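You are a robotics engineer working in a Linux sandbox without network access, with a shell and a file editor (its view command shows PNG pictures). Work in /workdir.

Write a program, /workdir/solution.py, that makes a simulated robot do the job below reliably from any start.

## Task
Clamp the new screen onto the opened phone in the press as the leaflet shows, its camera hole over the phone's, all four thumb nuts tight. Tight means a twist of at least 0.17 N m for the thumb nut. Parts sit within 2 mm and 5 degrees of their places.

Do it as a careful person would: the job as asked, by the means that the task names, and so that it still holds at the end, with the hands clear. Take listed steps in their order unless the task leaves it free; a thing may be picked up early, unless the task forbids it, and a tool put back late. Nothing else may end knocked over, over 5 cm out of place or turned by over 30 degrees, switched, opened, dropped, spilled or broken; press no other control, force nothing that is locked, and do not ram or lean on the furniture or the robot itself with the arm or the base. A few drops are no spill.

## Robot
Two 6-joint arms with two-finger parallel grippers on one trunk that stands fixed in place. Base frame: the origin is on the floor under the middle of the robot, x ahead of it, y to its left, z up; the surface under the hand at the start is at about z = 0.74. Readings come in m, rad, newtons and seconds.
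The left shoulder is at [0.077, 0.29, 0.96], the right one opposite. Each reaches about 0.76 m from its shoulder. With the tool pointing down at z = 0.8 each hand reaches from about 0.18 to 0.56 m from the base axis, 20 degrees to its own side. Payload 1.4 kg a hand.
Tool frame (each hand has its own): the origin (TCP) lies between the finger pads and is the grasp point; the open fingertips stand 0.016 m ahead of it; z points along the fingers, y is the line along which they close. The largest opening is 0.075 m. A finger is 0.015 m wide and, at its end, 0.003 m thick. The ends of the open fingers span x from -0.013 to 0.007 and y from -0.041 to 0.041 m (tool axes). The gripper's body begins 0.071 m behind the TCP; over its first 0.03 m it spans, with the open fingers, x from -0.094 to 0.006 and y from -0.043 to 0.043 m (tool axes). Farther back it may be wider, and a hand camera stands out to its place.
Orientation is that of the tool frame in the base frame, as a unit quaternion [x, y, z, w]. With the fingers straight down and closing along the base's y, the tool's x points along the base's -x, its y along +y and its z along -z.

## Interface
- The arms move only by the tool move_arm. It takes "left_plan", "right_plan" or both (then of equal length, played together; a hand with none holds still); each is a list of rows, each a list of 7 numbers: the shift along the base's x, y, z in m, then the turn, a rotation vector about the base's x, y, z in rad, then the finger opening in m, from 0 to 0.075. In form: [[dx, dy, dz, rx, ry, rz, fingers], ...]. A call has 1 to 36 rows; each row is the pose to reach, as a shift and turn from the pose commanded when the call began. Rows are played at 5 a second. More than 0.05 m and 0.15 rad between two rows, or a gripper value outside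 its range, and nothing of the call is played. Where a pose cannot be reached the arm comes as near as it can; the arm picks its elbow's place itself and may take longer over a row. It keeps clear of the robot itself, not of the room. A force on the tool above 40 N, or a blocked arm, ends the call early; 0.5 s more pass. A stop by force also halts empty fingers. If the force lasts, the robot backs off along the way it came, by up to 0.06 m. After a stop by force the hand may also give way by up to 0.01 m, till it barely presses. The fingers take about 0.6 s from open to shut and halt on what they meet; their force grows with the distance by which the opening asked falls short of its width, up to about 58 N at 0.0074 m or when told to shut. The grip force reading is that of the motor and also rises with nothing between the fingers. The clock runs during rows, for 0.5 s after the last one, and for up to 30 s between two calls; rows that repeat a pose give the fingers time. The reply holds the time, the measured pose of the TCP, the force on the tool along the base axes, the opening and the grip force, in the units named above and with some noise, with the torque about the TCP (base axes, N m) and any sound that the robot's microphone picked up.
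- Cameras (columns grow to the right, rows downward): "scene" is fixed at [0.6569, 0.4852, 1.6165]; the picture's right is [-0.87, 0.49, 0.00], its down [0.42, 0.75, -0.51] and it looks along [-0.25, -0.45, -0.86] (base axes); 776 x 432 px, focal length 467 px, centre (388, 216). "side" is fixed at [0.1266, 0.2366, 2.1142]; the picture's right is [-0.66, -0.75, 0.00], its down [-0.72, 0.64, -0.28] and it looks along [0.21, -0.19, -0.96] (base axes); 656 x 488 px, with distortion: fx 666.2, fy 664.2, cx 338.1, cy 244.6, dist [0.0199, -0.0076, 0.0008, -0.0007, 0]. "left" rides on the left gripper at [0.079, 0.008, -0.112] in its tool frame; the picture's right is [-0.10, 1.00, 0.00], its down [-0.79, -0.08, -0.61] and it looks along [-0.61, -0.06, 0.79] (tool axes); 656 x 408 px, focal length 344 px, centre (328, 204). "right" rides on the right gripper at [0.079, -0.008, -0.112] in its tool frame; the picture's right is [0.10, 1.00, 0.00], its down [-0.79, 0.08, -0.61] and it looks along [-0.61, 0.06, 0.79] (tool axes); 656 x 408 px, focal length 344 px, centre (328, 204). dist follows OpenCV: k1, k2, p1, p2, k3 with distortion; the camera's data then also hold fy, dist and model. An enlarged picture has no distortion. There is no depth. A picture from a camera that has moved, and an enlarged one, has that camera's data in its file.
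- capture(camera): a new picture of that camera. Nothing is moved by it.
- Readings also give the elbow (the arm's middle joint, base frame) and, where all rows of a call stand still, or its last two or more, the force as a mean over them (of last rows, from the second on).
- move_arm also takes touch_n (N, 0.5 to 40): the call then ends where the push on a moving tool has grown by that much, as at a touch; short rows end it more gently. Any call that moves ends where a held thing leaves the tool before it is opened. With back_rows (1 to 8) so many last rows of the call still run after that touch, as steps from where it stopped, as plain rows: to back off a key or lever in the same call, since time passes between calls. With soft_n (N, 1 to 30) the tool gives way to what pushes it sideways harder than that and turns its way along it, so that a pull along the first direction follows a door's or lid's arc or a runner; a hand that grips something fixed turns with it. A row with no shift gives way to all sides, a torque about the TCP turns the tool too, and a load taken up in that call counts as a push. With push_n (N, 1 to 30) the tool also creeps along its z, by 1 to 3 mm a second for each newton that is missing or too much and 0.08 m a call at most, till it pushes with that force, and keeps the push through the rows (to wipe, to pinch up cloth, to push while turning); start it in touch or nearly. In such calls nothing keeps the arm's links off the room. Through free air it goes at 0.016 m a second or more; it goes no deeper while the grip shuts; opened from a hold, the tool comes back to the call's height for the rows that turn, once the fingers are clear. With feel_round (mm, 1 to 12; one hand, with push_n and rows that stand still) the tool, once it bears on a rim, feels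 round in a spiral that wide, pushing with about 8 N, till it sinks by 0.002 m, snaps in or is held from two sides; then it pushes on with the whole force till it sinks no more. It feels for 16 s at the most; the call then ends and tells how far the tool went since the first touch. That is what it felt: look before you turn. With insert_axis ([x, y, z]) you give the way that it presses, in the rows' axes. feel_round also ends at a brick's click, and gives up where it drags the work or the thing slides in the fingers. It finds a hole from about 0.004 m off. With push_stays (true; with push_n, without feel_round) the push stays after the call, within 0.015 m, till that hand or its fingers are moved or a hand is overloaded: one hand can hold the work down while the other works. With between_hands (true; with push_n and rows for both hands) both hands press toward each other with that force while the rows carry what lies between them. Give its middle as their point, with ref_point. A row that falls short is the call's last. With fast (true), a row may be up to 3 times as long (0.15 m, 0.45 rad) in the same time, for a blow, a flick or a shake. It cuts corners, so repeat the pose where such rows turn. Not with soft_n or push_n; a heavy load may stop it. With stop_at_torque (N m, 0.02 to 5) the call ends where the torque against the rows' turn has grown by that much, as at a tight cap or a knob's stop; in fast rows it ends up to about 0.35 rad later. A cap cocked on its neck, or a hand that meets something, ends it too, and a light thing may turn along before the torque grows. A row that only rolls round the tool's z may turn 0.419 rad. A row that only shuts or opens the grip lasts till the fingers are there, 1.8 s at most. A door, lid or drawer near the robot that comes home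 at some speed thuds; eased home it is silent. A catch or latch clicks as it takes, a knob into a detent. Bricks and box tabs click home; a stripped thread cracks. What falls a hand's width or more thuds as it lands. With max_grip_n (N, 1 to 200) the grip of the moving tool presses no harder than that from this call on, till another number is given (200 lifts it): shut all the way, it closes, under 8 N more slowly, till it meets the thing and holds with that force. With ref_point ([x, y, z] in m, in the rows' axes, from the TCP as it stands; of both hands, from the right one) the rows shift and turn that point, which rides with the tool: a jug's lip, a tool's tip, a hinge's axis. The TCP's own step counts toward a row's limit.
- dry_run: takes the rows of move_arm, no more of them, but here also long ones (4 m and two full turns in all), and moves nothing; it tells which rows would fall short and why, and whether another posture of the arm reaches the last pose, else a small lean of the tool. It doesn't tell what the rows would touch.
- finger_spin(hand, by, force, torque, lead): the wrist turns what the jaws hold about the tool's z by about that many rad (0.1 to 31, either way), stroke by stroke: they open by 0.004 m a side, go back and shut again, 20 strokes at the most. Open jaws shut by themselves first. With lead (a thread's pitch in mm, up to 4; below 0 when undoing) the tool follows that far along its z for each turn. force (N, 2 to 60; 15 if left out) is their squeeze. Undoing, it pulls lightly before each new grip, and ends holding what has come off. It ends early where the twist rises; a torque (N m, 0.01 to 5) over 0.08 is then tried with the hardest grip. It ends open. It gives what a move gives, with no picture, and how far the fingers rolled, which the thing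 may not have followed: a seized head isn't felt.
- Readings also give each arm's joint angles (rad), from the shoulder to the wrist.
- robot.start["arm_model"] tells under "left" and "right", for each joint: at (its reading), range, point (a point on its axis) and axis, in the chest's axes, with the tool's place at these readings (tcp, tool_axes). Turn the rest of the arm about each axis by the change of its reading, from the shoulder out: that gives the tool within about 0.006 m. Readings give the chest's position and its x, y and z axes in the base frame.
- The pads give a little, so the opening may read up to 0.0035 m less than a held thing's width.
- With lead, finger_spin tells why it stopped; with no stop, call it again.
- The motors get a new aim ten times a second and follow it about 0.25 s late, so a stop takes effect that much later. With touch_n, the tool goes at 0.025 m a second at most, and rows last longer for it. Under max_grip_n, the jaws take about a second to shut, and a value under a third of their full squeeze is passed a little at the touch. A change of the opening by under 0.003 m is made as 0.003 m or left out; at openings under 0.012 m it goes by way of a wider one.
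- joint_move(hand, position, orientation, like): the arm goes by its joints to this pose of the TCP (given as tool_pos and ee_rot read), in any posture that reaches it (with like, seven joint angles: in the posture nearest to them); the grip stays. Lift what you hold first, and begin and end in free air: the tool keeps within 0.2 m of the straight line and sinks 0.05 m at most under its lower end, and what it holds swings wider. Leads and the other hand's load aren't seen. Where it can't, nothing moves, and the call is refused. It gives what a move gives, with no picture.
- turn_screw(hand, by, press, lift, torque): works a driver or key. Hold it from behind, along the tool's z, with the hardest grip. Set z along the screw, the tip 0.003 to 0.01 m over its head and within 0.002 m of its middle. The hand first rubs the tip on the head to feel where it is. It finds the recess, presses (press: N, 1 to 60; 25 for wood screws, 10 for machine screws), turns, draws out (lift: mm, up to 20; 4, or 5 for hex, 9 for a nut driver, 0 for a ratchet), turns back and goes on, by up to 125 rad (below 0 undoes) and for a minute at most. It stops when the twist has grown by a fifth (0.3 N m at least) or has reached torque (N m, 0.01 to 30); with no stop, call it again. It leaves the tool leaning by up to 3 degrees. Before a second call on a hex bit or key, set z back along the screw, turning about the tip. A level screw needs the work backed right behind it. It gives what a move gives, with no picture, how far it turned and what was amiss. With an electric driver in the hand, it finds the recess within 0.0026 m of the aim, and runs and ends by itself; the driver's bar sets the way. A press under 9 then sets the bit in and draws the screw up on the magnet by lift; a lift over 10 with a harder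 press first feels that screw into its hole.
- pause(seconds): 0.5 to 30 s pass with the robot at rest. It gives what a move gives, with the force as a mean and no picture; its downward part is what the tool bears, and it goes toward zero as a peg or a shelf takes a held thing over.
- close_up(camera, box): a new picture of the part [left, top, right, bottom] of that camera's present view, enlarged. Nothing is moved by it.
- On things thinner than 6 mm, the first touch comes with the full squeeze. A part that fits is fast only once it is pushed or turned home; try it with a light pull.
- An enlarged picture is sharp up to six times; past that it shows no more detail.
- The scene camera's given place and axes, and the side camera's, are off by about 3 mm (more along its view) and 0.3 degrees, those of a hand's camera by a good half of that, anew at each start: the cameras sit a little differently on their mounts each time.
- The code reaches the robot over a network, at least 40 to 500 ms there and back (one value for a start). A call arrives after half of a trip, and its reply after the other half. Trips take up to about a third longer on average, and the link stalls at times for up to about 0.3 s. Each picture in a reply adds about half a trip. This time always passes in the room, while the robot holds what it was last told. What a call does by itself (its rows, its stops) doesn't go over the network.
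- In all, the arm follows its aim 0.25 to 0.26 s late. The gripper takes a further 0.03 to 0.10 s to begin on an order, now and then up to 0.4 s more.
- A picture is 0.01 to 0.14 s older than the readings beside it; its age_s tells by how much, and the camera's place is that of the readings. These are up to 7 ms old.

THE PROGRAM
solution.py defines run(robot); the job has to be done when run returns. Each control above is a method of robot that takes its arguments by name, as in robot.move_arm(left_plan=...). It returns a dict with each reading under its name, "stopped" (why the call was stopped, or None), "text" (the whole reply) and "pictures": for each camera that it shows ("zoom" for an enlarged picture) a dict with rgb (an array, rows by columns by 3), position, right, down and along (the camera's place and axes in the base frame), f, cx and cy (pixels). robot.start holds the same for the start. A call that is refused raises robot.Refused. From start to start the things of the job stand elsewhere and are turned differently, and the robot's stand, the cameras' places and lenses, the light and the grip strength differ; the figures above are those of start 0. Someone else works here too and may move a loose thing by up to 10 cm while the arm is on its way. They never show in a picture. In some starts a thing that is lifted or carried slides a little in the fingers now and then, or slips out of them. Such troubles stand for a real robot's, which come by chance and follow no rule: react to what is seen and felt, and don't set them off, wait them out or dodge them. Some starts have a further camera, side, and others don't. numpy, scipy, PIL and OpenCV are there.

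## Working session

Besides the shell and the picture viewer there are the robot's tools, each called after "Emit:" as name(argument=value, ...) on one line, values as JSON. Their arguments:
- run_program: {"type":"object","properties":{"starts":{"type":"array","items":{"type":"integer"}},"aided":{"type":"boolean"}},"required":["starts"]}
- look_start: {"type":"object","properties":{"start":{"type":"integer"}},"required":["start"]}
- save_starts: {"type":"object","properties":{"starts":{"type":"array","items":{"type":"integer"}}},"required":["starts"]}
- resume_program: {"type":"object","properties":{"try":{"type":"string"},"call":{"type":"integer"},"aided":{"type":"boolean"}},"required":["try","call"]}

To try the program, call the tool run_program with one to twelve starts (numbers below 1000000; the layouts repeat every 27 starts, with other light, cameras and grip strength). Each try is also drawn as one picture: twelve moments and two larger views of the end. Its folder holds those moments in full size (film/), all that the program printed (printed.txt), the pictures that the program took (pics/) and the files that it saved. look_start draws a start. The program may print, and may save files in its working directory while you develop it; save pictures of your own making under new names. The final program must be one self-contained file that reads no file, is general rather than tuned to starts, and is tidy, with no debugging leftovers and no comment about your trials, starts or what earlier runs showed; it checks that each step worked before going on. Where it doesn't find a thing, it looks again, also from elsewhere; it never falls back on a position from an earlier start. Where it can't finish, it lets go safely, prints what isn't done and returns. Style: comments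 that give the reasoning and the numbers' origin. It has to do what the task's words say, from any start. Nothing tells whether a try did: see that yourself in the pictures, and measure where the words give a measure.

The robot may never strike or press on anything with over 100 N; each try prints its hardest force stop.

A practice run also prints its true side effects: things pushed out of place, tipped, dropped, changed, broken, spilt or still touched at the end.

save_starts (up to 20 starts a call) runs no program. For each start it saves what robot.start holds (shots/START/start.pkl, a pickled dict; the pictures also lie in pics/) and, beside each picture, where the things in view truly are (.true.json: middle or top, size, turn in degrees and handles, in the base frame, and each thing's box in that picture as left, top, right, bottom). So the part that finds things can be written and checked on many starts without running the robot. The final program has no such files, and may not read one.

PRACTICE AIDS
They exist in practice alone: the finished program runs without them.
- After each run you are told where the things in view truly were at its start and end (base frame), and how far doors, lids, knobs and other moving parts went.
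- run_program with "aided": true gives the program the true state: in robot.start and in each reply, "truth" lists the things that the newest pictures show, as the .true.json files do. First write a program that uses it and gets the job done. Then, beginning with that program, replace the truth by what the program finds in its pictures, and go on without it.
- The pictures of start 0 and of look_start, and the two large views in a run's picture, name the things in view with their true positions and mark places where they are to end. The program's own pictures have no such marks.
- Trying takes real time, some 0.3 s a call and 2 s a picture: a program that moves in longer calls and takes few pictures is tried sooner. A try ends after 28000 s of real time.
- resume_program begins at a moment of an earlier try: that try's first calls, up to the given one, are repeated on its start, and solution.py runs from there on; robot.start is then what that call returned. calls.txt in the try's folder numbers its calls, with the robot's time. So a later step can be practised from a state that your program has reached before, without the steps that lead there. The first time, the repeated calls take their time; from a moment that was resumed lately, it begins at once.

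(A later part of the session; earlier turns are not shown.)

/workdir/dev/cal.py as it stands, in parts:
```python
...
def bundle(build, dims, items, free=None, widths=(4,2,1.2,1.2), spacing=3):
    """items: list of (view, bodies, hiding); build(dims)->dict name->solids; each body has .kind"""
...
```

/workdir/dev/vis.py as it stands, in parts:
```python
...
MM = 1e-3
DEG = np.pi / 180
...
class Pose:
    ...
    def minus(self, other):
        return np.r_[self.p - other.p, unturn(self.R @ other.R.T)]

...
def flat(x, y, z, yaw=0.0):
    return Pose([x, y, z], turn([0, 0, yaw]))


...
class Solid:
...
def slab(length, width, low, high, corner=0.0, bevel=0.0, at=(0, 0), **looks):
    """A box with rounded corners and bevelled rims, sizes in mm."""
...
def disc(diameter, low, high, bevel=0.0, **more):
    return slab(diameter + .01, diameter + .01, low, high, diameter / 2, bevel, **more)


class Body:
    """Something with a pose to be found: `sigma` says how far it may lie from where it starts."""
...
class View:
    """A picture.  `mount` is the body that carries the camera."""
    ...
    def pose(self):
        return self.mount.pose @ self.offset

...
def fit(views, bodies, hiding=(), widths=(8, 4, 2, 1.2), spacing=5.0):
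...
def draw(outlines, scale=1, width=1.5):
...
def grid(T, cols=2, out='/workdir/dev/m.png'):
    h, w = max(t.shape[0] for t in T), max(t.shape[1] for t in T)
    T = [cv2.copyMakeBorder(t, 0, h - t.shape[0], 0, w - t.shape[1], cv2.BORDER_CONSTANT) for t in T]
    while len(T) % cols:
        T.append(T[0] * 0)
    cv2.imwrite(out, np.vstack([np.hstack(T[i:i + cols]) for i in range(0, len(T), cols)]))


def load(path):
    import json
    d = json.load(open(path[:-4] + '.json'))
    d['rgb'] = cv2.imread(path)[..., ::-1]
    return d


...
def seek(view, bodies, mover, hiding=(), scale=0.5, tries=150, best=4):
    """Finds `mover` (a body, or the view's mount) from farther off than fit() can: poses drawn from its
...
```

View /workdir/dev/m.png

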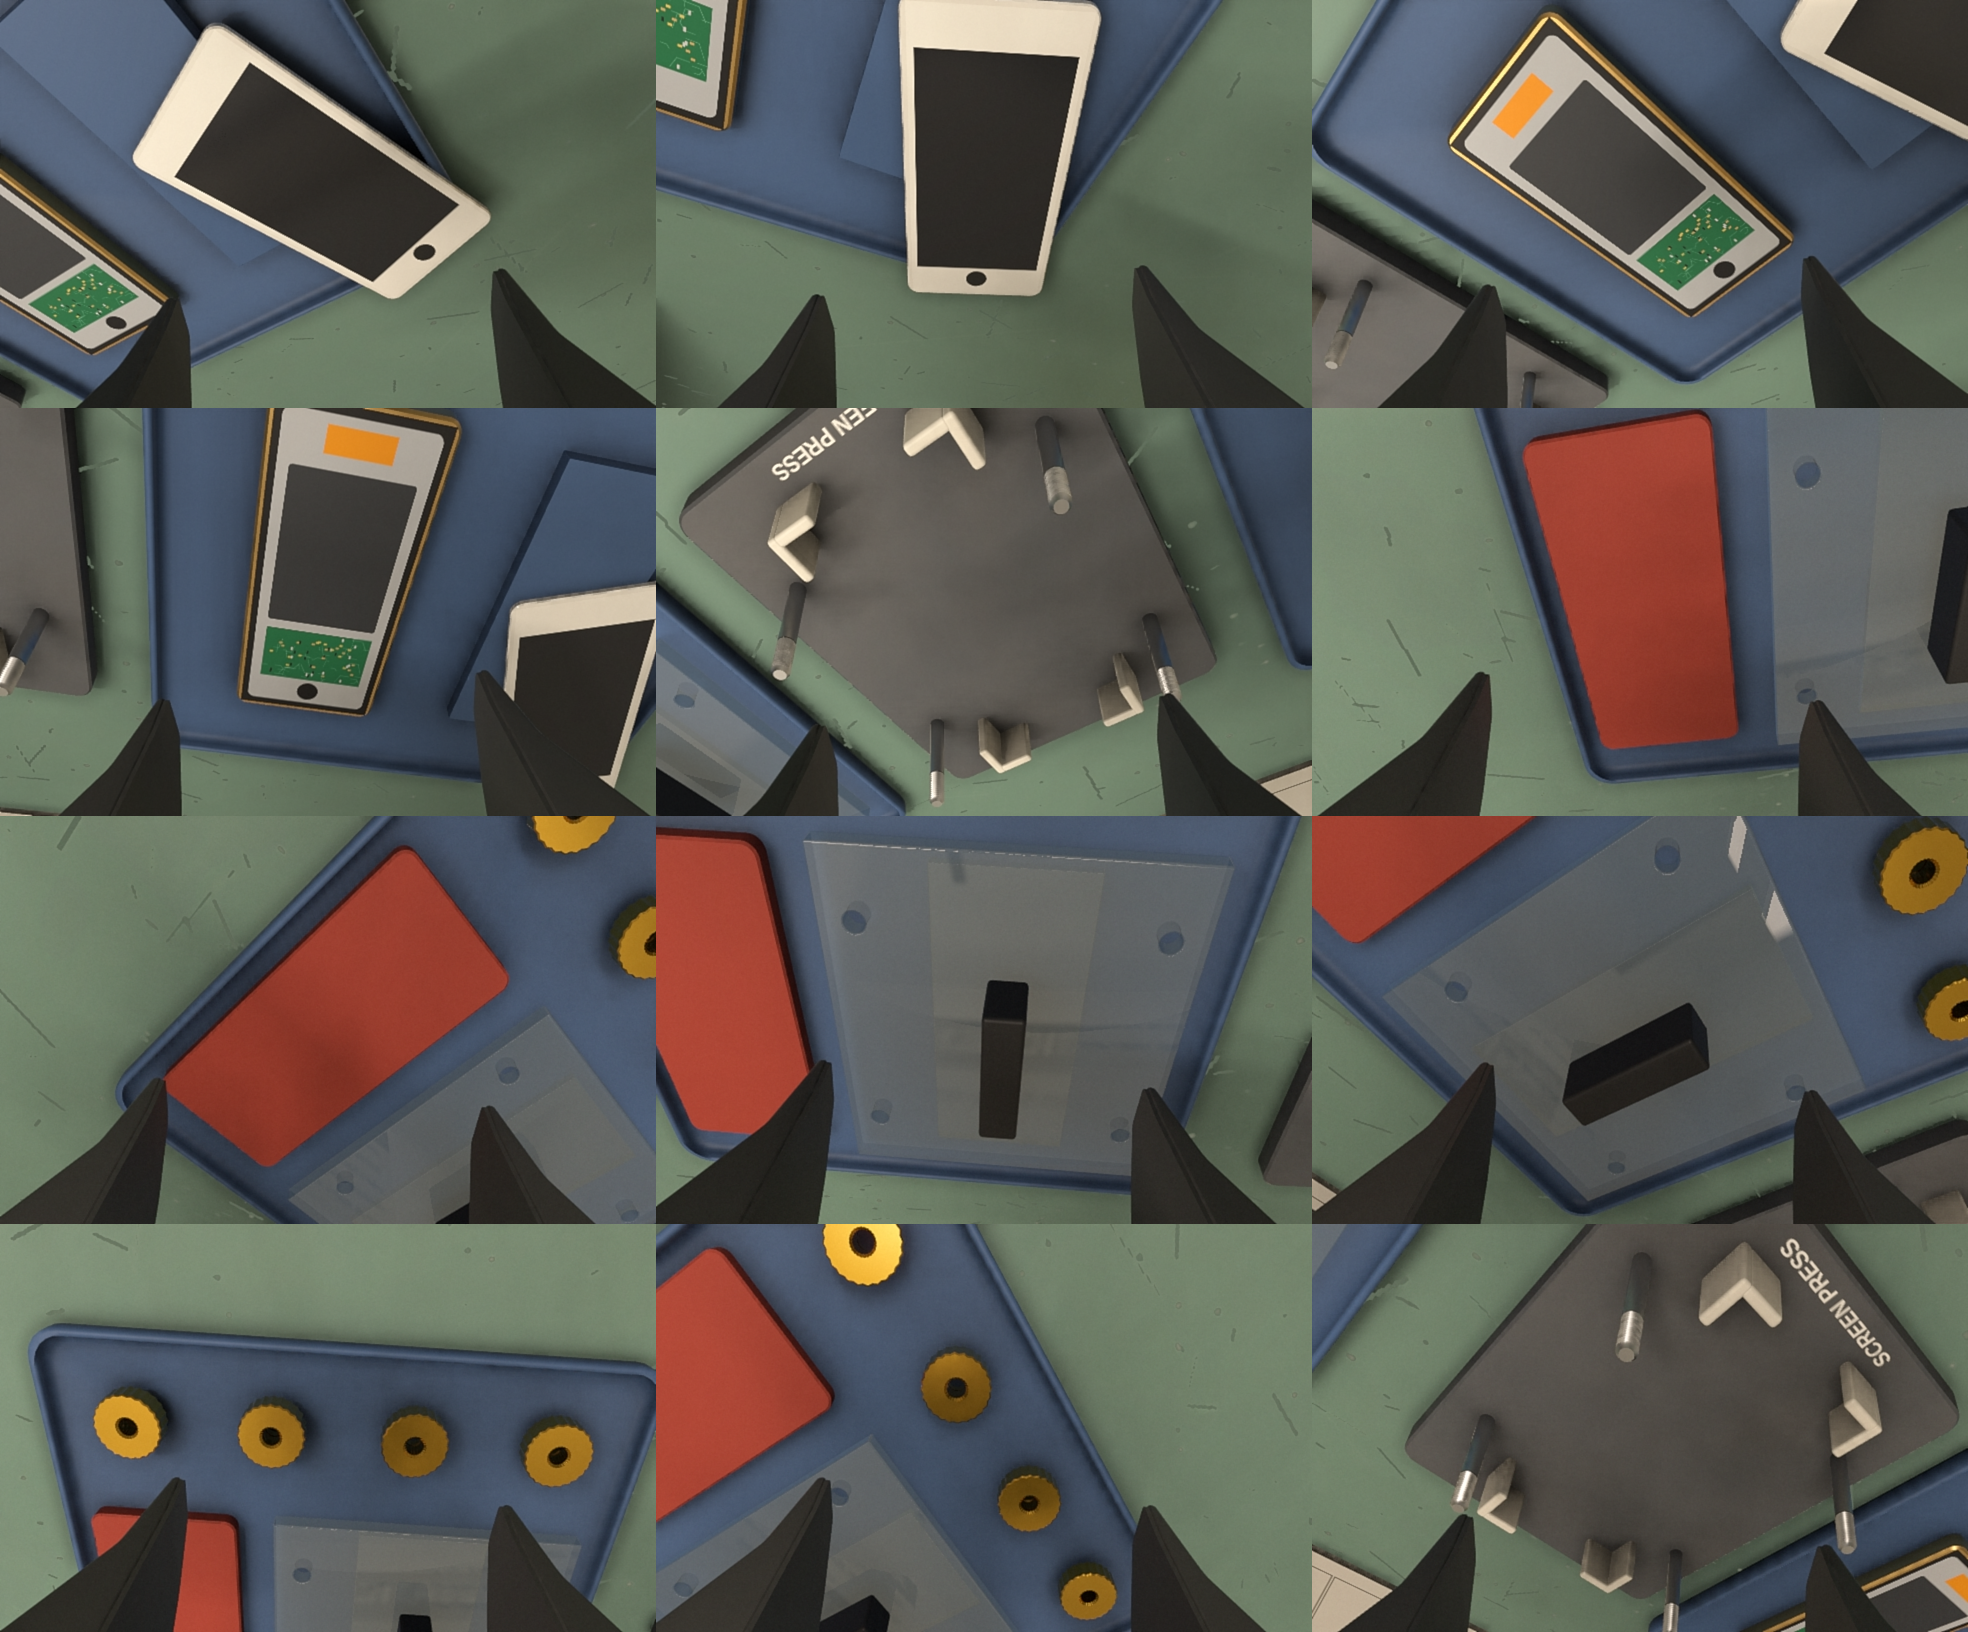

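```bash
cd /workdir; cat > dev/t4.py <<'E'
import sys; sys.path.insert(0,'dev')
from cal import *
import pickle,time
np.set_printoptions(precision=2,suppress=True,linewidth=200)
def decal(l,w,z,at=(0,0),corner=0,**k): return slab(l,w,z,z+.05,corner,0,at,opaque=False,**k)
def spot(dia,z,at=(0,0),**k): return disc(dia,z,z+.05,at=at,opaque=False,**k)
def build(d):
    M={}
    top,gx,gy,th,gt=d['top'],d['gx'],d['gy'],d['th'],d['gt']
    S=[slab(166,132,0,top,7,1,cue='grey')]
    for sx in (1,-1):
        for sy in (1,-1):
            S.append(disc(d['sd'],top,d['sm'],at=(42*sx,50*sy),cue='any'))
            S.append(disc(d['sd2'],d['sm'],d['st'],.6,at=(42*sx,50*sy),cue='any'))
            S.append(slab(d['ga'],th,top,gt,.9,.6,at=(sx*(gx-d['ga']/2),sy*(gy-th/2)),cue='light'))
            S.append(slab(th,d['ga'],top,gt,.9,.6,at=(sx*(gx-th/2),sy*(gy-d['ga']/2)),cue='light'))
    M['bed']=S
    M['pad']=[slab(d['pl'],d['pw'],0,d['ph'],d['pr'],.5,cue='red')]
    M['screen']=[slab(d['sl'],d['sw'],0,3,d['sr'],.4,cue='light'),decal(d['dl'],d['dw'],3,(d['dx'],0),cue='dark'),spot(d['hd'],3,(d['hx'],0),cue='dark')]
    z=d['iz']
    M['phone']=[slab(d['ol'],d['ow'],0,8.5,d['or'],.7,cue='gold'),decal(d['il'],d['iw'],z,corner=3,cue='light'),decal(d['bl'],d['bw'],z,(d['bx'],0),cue='dark'),
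        decal(d['cl'],d['cw'],z,(d['cx'],0),cue='green'),decal(d['rl'],d['rw'],z,(d['rx'],0),cue='gold'),spot(d['qd'],z,(d['qx'],0),cue='dark')]
    M['plate']=[slab(d['tl'],d['tw'],d['t0'],d['t1'],cue='clear',opaque=False),slab(d['kl'],d['kw'],d['k0'],36,1.2,.8,cue='dark')]
    M['nut']=[disc(d['nd'],d['n0'],15,.4,cue='gold'),spot(d['nh'],15,cue='dark')]
    return M
d=dict(top=12,gx=67,gy=34,ga=16,th=3.2,gt=31.6,sd=5.6,sm=43,sd2=6,st=55.7,pl=126,pw=60,ph=8,pr=5,sl=126,sw=60,sr=6,dl=94,dw=52,dx=0,hd=9,hx=54,
  iz=9,ol=126,ow=60,**{'or':4},il=116,iw=50,bl=58,bw=42,bx=-6,cl=22,cw=42,cx=37,rl=10,rw=24,rx=-47,qd=9,qx=54,tl=132,tw=124,t0=8,t1=14,kl=50,kw=14,k0=14,nd=24,n0=4,nh=7)
M=build(d)
FING=[Solid(np.array([[x,sy*(37+t),z] for z,xs,ts in((17,(-8,8),(0,4)),(-14,(-34,10),(0,9)),(-75,(-85,13),(0,30))) for x in xs for t in ts])*MM) for sy in(1,-1)]
items=[];names=dict(bed='press bed',pad='pad',plate='plate',phone='phone',screen='rimmed')
def run(start):
    L=pickle.load(open(f'runs/015_start{start}/log.pkl','rb')); T=L[0]['truth']; B={}
    def mk(k,t):
        b=Body(M[k],flat(*t['centre'][:2],t['foot_top_z'][0],(t['yaw']+90)*DEG),None if k=='bed' else [.002,.002,.0004,.003,.003,.02]); b.kind=k; return b
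    for k,n in names.items(): B[k]=mk(k,[t for t in T if n in t['name']][0])
    nuts=[mk('nut',t) for t in T if 'nut' in t['name']][:4]
    allb=list(B.values())+nuts
    sv=View(L[0]['pic']); sm=sv.mount; sm.spread=np.diag([.003]*3+[.005]*3)
    V=[View(l['pic'],Body([],sm.prior)) for l in L if l['kind']=='zoom']
    for v in V: v.mount=sm
    seek(V[0],[B['bed']],sm,scale=.3); fit(V,allb,widths=(8,5,3))
    for v in V: items.append((v,allb,[]))
    for a,b in zip(L[7::2],L[8::2]):
        m=Body([],Pose(a['p'],a['R']),[.006]*3+[.04]*3); v=View(a['pic'],m); z=View(b['pic'],m)
        fing=Body(FING,m.pose); 
        sp=[x.spread for x in allb]
        for x in allb: x.spread=None
        q=seek(v,allb,m,[fing]); fing.pose=m.pose; fit([v,z],allb,[fing],widths=(4,2)); fing.pose=m.pose
        for x,s in zip(allb,sp): x.spread=s
        e=m.pose.minus(m.prior); print(start,a['hand'],a['what'],'%.2f'%q,e[:3]*1000,e[3:]/DEG)
        items.append((z,allb,[fing])); items.append((v,allb,[fing]))
for s in (5,13): run(s)
d,O=bundle(build,d,items,widths=(6,4,3,2,1.5,1.2),spacing=5)
pickle.dump(d,open('dev/dims.pkl','wb'))
grid(draw([O[i] for i in (8,10,14,16,20,26)],1.5))
E
time python3 dev/t4.py | cut -c1-1500 | grep -v '^[643] sup'
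```

```text
5 left screen 0.67 [-1.73  1.65  5.08] [ 0.65 -0.78  0.71]
5 left screen 0.75 [-0.83 -0.21  3.29] [ 0.12 -1.14  0.81]
5 left phone 0.61 [-0.93  1.41  2.87] [ 0.55 -1.23  0.77]
5 left phone 0.59 [-2.42 -0.19  2.34] [ 0.23 -2.06  0.42]
5 left bed 0.51 [-1.58 -0.03 -0.76] [-0.01 -1.48  0.73]
5 right pad 0.70 [-4.19 -2.69 -6.65] [-1.66  0.56  3.89]
5 right pad 0.64 [-0.81 -0.89 -2.25] [-2.56  2.23  3.43]
5 right plate 0.58 [-3.81 -6.59 -6.07] [-2.71  1.83  3.37]
5 right plate 0.54 [-1.11 -2.78 -2.12] [-3.72  1.73  3.13]
5 right nuts 0.55 [ 1.06 -1.88 -1.97] [-2.75  2.41  3.76]
5 right nuts 0.54 [ 4.28 -2.79 -1.76] [-2.84  1.98  3.45]
5 right bed 0.53 [  1.23  -7.3  -10.19] [-3.88  0.5   2.91]
13 left screen 0.64 [-2.45  0.17  1.36] [-1.93 -1.9   0.83]
13 left screen 0.70 [-1.97 -1.23  2.29] [-2.02 -1.27  0.39]
13 left phone 0.53 [-1.31  0.09  0.81] [-0.96 -0.9   0.73]
13 left phone 0.62 [-2.03  2.01 -0.15] [-1.69 -1.01  0.41]
13 left bed 0.52 [-0.67  4.78 -2.43] [-1.86  0.05 -0.43]
13 right pad 0.70 [-0.91  3.1   5.18] [-0.69  1.55  2.75]
13 right pad 0.70 [ 0.01 -0.26  0.83] [ 0.33 -0.19  3.2 ]
13 right plate 0.56 [-4.19  0.14 -1.22] [-1.04 -0.46  2.57]
13 right plate 0.59 [-1.28  0.27  0.1 ] [-0.14 -0.55  3.  ]
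13 right nuts 0.65 [ 0.09 -2.04  0.46] [ 0.9  -0.05  2.85]
13 right nuts 0.56 [ 0.83 -1.07  0.57] [0.75 0.12 2.8 ]
13 right bed 0.65 [-1.42 -2.82 -2.21] [-0.33 -0.51  3.14]
2 sup 0.738 top=12.53(0.12) gx=67.50(0.06) gy=34.46(0.05) ga=16.83(0.07) th=3.99(0.08) gt=32.43(0.13) sd=5.62(0.07) sm=43.18(0.94) sd2=5.77(0.10) st=56.72(0.20) pl=125.95(0.16) pw=59.70(0.11) ph=7.93(0.21) pr=4.86(0.24) sl=125.94(0.16) sw=59.93(0.08) sr=5.11(0.27) dl=93.90(0.13) dw=51.45(0.08) dx=-0.65(0.06) hd=8.99(0.17) hx=52.73(0.14) iz=8.60(0.08) ol=126.16(0.15) ow=59.29(0.10) or=4.97(0.37) il=116.26(0.12) iw=50.67(0.07) bl=66.41(0.16) bw=42.37(0.08) bx=-8.31(0.09) cl=18.09(0.17) cw=42.39(0.16) cx=36.16(0.10) rl=10.00(2.00) rw=24.00(2.00) rx=-47.00(2.00) qd=8.91(0.20) qx=51.55(0.15) tl=131.76(0.13) tw=123.71(0.15) t0=11.20(0.16) t1=12.04(0.14) kl=51.63(0.13) kw=13.62(0.10) k0=11.95(0.17) nd=23.57(0.07) n0=4.25(0.16) nh=7.91(0.09)
1.5 sup 0.741 top=12.47(0.10) gx=67.49(0.05) gy=34.46(0.04) ga=16.83(0.06) th=3.99(0.06) gt=32.34(0.11) sd=5.64(0.06) sm=43.34(0.81) sd2=5.81(0.09) st=56.64(0.17) pl=125.81(0.13) pw=59.63(0.09) ph=7.99(0.18) pr=4.83(0.20) sl=125.84(0.13) sw=59.91(0.07) sr=5.08(0.23) dl=93.81(0.11) dw=51.43(0.06) dx=-0.65(0.05) hd=8.98(0.14) hx=52.68(0.11) iz=8.69(0.07) ol=126.15(0.12) ow=59.46(0.09) or=4.99(0.30) il=116.19(0.10) iw=50.64(0.06) bl=66.27(0.14) bw=42.35(0.07) bx=-8.37(0.07) cl=18.06(0.15) cw=42.36(0.13) cx=36.13(0.08) rl=10.00(2.00) rw=24.00(2.00) rx=-47.00(2.00) qd=8.89(0.16) qx=51.48(0.13) tl=131.72(0.11) tw=123.67(0.12) t0=11.25(0.14) t1=12.04(0.12) kl=51.63(0.11) kw=13.62(0.08) k0=12.00(0.14) nd=23.54(0.06) n0=4.22(0.13) nh=7.96(0.07)
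1.2 sup 0.742 top=12.48(0.09) gx=67.49(0.04) gy=34.46(0.04) ga=16.83(0.05) th=4.00(0.06) gt=32.34(0.10) sd=5.66(0.05) sm=43.00(0.74) sd2=5.82(0.08) st=56.62(0.16) pl=125.85(0.12) pw=59.68(0.08) ph=7.95(0.16) pr=4.83(0.17) sl=125.90(0.12) sw=59.95(0.06) sr=5.06(0.20) dl=93.84(0.10) dw=51.45(0.06) dx=-0.66(0.05) hd=8.98(0.12) hx=52.68(0.10) iz=8.73(0.06) ol=126.21(0.11) ow=59.62(0.08) or=5.40(0.30) il=116.22(0.09) iw=50.64(0.05) bl=66.22(0.13) bw=42.36(0.06) bx=-8.41(0.07) cl=18.04(0.13) cw=42.36(0.12) cx=36.14(0.07) rl=10.00(2.00) rw=24.00(2.00) rx=-47.00(2.00) qd=8.93(0.14) qx=51.51(0.11) tl=131.78(0.10) tw=123.72(0.11) t0=11.28(0.12) t1=11.98(0.11) kl=51.65(0.10) kw=13.64(0.07) k0=12.03(0.13) nd=23.55(0.06) n0=4.23(0.12) nh=7.99(0.07)
real	0m48.352s
user	0m53.780s
sys	0m0.716s
```

View /workdir/dev/m.png

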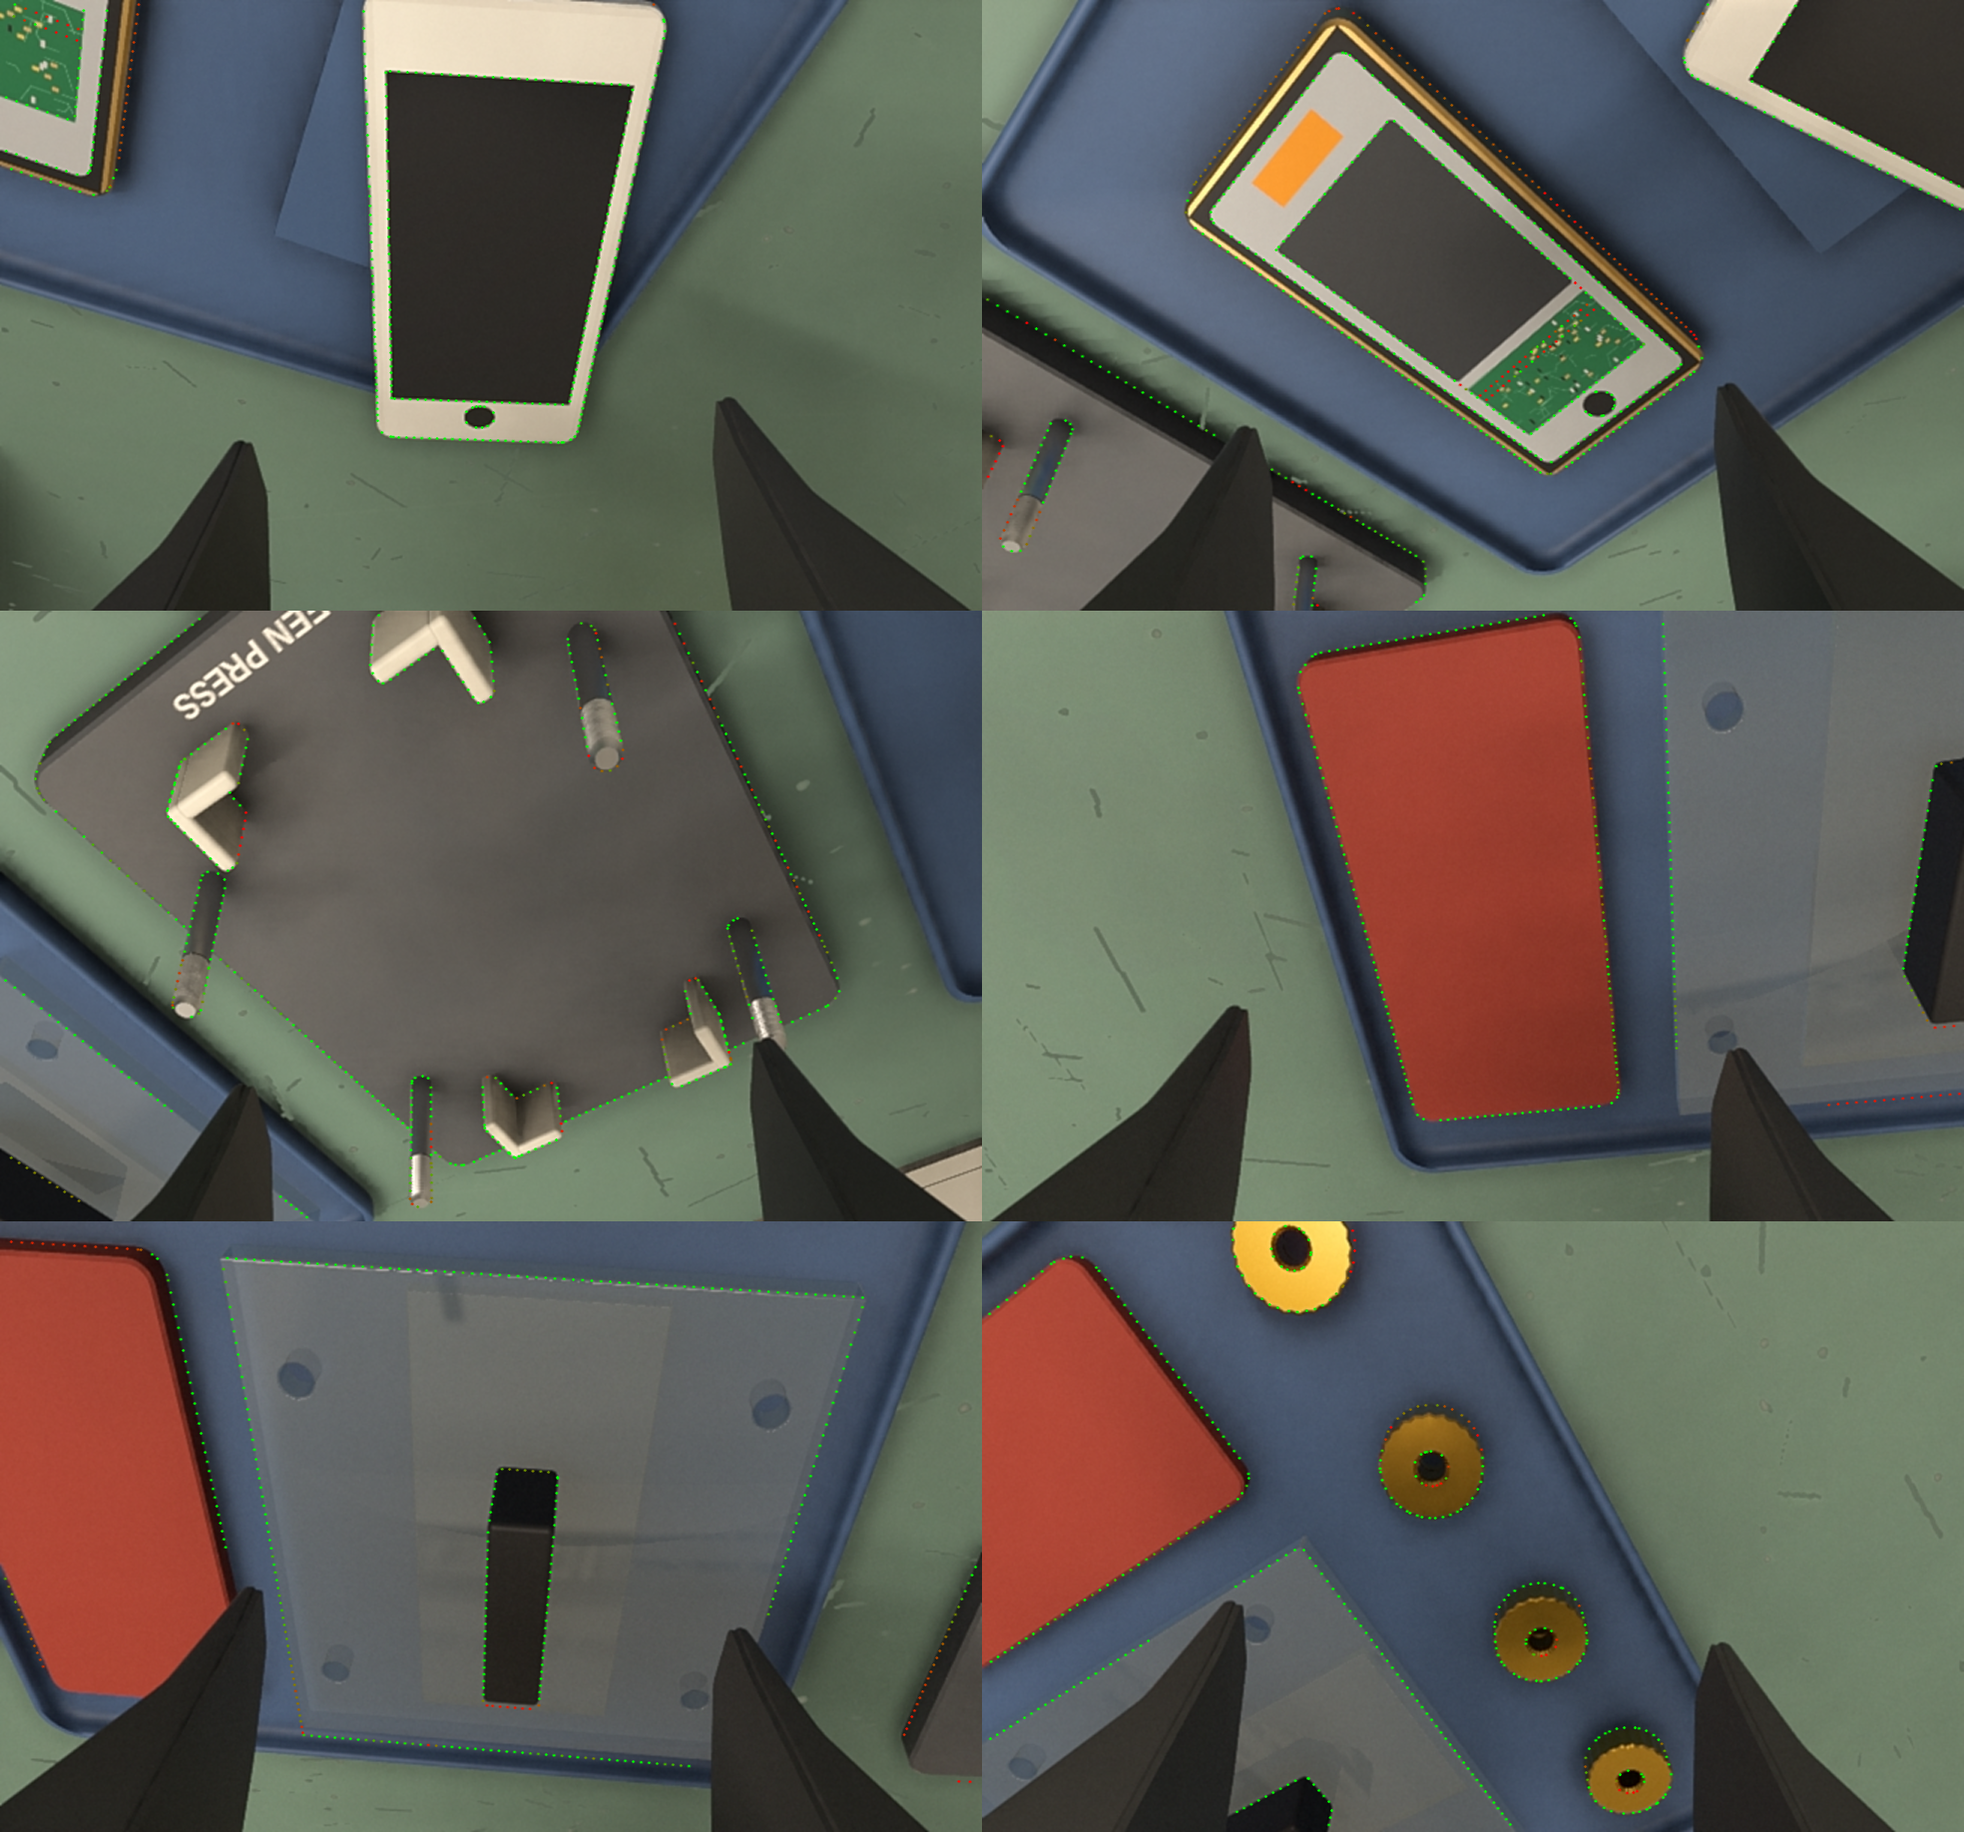

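```bash
cd /workdir; python3 - <<'E'
import re
s=open('dev/t4.py').read()
s=s.replace("S=[slab(166,132,0,top,7,1,cue='grey')]","S=[slab(166,132,d['b0'],top,7,1,cue='grey')]")
s=s.replace("decal(d['il'],d['iw'],z,corner=3,cue='light')","decal(d['il'],d['iw'],z,(d['ix'],0),corner=3,cue='light')")
s=s.replace("(d['rx'],0),cue='gold')","(d['rx'],0),cue='red')")
s=s.replace("slab(d['ol'],d['ow'],0,8.5,d['or'],.7,cue='gold')","slab(d['ol'],d['ow'],d['o0'],d['o1'],d['or'],.7,cue='gold')")
s=s.replace("M['plate']=[slab(d['tl'],d['tw'],d['t0'],d['t1'],cue='clear',opaque=False),","M['plate']=[decal(d['tl'],d['tw'],d['t1'],cue='clear'),decal(d['ul'],d['uw'],d['u1'],cue='clear')]+[spot(d['th_'],d['t1'],(42*a,50*b),cue='any') for a in(1,-1) for b in(1,-1)]+[")
s=re.sub(r"d=dict\(top=12.*?nh=7\)","d=dict(b0=1.5,top=14,gx=67.5,gy=34.5,ga=16.8,th=4,gt=34,sd=5.66,sm=45,sd2=5.8,st=58,pl=126,pw=60,ph=8,pr=5,sl=126,sw=60,sr=5,dl=93.8,dw=51.5,dx=-.6,hd=9,hx=52.7,iz=8.8,ix=0,o0=0,o1=8.6,ol=126,ow=60,**{'or':5},il=116.2,iw=50.6,bl=59,bw=42.4,bx=-12,cl=24,cw=42.4,cx=33,rl=10,rw=24,rx=-48,qd=9,qx=51.5,tl=131.8,tw=123.8,t1=12,ul=118,uw=52,u1=5,th_=8,kl=51.7,kw=13.7,k0=12,nd=23.6,n0=4.2,nh=8)",s,flags=re.S)
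s=s.replace("for s in (5,13): run(s)","for s in (5,13,2): run(s)").replace("bundle(build,d,items,widths=(6,4,3,2,1.5,1.2)","bundle(build,d,items,free=[k for k in d if k not in('st','sm')],widths=(6,4,3,2,1.5,1.2)")
s=s.replace("(8,10,14,16,20,26)","(10,18,2,3)")
open('dev/t4.py','w').write(s)
E
time python3 dev/t4.py | tail -1
cat > dev/t5.py <<'E'
import sys; sys.path.insert(0,'dev')
from cal import *
import pickle,glob
np.set_printoptions(precision=2,suppress=True,linewidth=200)
def build(d):
    S=[]
    for sy in (1,-1):
        w=37.5+d['y0']
        P=[(d['xb0'],0,d['zt']),(d['xb0'],d['t0'],d['zt']),(d['xf0'],0,d['zt']),(d['xf0'],d['t0']*.8,d['zt']),
           (d['xb1'],0,-10),(d['xb1'],d['t1'],-10),(d['xf1'],0,-10),(d['xf1'],3,-10)]
        S.append(Solid(np.array([[x,sy*(w+t),z] for x,t,z in P])*MM,cue='dark'))
    return {'f':S}
d=dict(y0=0,zt=16,xb0=6,xf0=-6,t0=2.5,xb1=8,xf1=-28,t1=7.5)
items=[];M=build(d)
def add(pic,p,R,w,more=None):
    m=Body([],Pose(p,R),[.0012]*3+[.002]*3); v=View(pic,m); f=Body(M['f'],Pose(p,R)); f.kind='f'
    items.append((v,[f],[]))
for s in range(0,20):
    st=pickle.load(open(f'shots/{s}/start.pkl','rb'))
    for h in('left','right'):
        add(st['pictures'][h],st[h+'_tool_pos'],Rotation.from_quat(st[h+'_ee_rot']).as_matrix(),st[h+'_gripper_width'])
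n0=len(items)
for s in (5,13,2):
    L=pickle.load(open(f'runs/015_start{s}/log.pkl','rb'))
    for l in [l for l in L if l['kind']=='handzoom'][0:7:6]: add(l['pic'],l['p'],l['R'],l['w'])
d,O=bundle(build,d,items,free=[k for k in d if k!='y0'],widths=(6,4,3,2,1.5,1.2),spacing=2)
E=np.array([v.mount.prior.R.T@v.mount.pose.minus(v.mount.prior)[:3]*1000 for v,_,_ in items]); print(E[:n0:2].mean(0),E[:n0:2].std(0),E[1:n0:2].mean(0),E[1:n0:2].std(0)); print(E[n0:],E[[10,11,26,27,4,5]])
grid([t[200:816,:] for t in draw([O[0],O[1],O[n0],O[n0+1]],2)],2,'dev/m2.png')
E
python3 dev/t5.py
```

```text
1.2 sup 0.752 b0=1.89(0.10) top=13.77(0.08) gx=67.38(0.03) gy=34.38(0.03) ga=16.80(0.04) th=3.96(0.04) gt=33.66(0.09) sd=5.67(0.04) sd2=5.81(0.06) pl=125.57(0.08) pw=59.45(0.06) ph=8.21(0.12) pr=4.72(0.15) sl=125.86(0.10) sw=59.87(0.05) sr=5.05(0.16) dl=93.68(0.08) dw=51.37(0.05) dx=-0.69(0.04) hd=8.90(0.09) hx=52.60(0.08) iz=8.96(0.25) ix=0.13(0.04) o0=-0.67(0.26) o1=9.46(0.26) ol=125.30(0.09) ow=58.42(0.08) or=4.05(0.25) il=116.11(0.07) iw=50.64(0.04) bl=58.50(0.06) bw=42.31(0.05) bx=-12.09(0.05) cl=24.26(0.06) cw=42.32(0.08) cx=33.12(0.05) rl=8.51(0.06) rw=22.24(0.11) rx=-50.51(0.05) qd=8.90(0.11) qx=51.60(0.09) tl=131.65(0.06) tw=123.84(0.06) t1=11.75(0.07) ul=117.84(0.08) uw=53.96(0.05) u1=3.85(0.08) th_=7.55(0.06) kl=51.60(0.08) kw=13.70(0.06) k0=12.25(0.11) nd=23.61(0.05) n0=4.49(0.10) nh=7.97(0.06)
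6 sup 0.470 zt=14.57(0.29) xb0=5.84(0.28) xf0=-5.56(0.46) t0=2.83(0.23) xb1=5.95(0.27) xf1=-25.74(0.40) t1=7.30(0.15)
4 sup 0.555 zt=14.64(0.22) xb0=5.83(0.22) xf0=-5.62(0.34) t0=2.77(0.13) xb1=5.24(0.25) xf1=-25.60(0.30) t1=7.74(0.13)
3 sup 0.581 zt=14.67(0.19) xb0=5.84(0.20) xf0=-5.65(0.29) t0=2.78(0.10) xb1=4.96(0.24) xf1=-25.59(0.26) t1=7.97(0.11)
2 sup 0.598 zt=14.73(0.15) xb0=5.85(0.19) xf0=-5.67(0.24) t0=2.77(0.07) xb1=4.99(0.22) xf1=-25.56(0.23) t1=7.95(0.10)
1.5 sup 0.605 zt=14.74(0.13) xb0=5.85(0.19) xf0=-5.67(0.22) t0=2.77(0.06) xb1=5.17(0.21) xf1=-25.60(0.22) t1=7.80(0.09)
1.2 sup 0.606 zt=14.75(0.13) xb0=5.86(0.18) xf0=-5.66(0.21) t0=2.76(0.05) xb1=5.32(0.21) xf1=-25.62(0.21) t1=7.67(0.09)
[ 0.03  0.33 -0.82] [1.54 1.28 1.64] [-0.25  0.15  1.85] [1.12 1.44 1.42]
[[ 0.85 -0.11 -2.37]
 [-0.65 -0.74  1.64]
 [ 0.97  1.99 -1.58]
 [-0.47  0.52 -1.84]
 [ 2.32  0.88 -2.21]
 [ 1.27  0.18  3.27]] [[ 0.71 -0.91 -2.19]
 [-0.87 -0.09  2.06]
 [ 0.43  1.56 -1.24]
 [-0.96  0.02 -0.96]
 [ 1.16 -1.13 -1.4 ]
 [ 1.29  1.34  3.24]]
real	1m13.590s
user	1m25.972s
sys	0m1.046s
```

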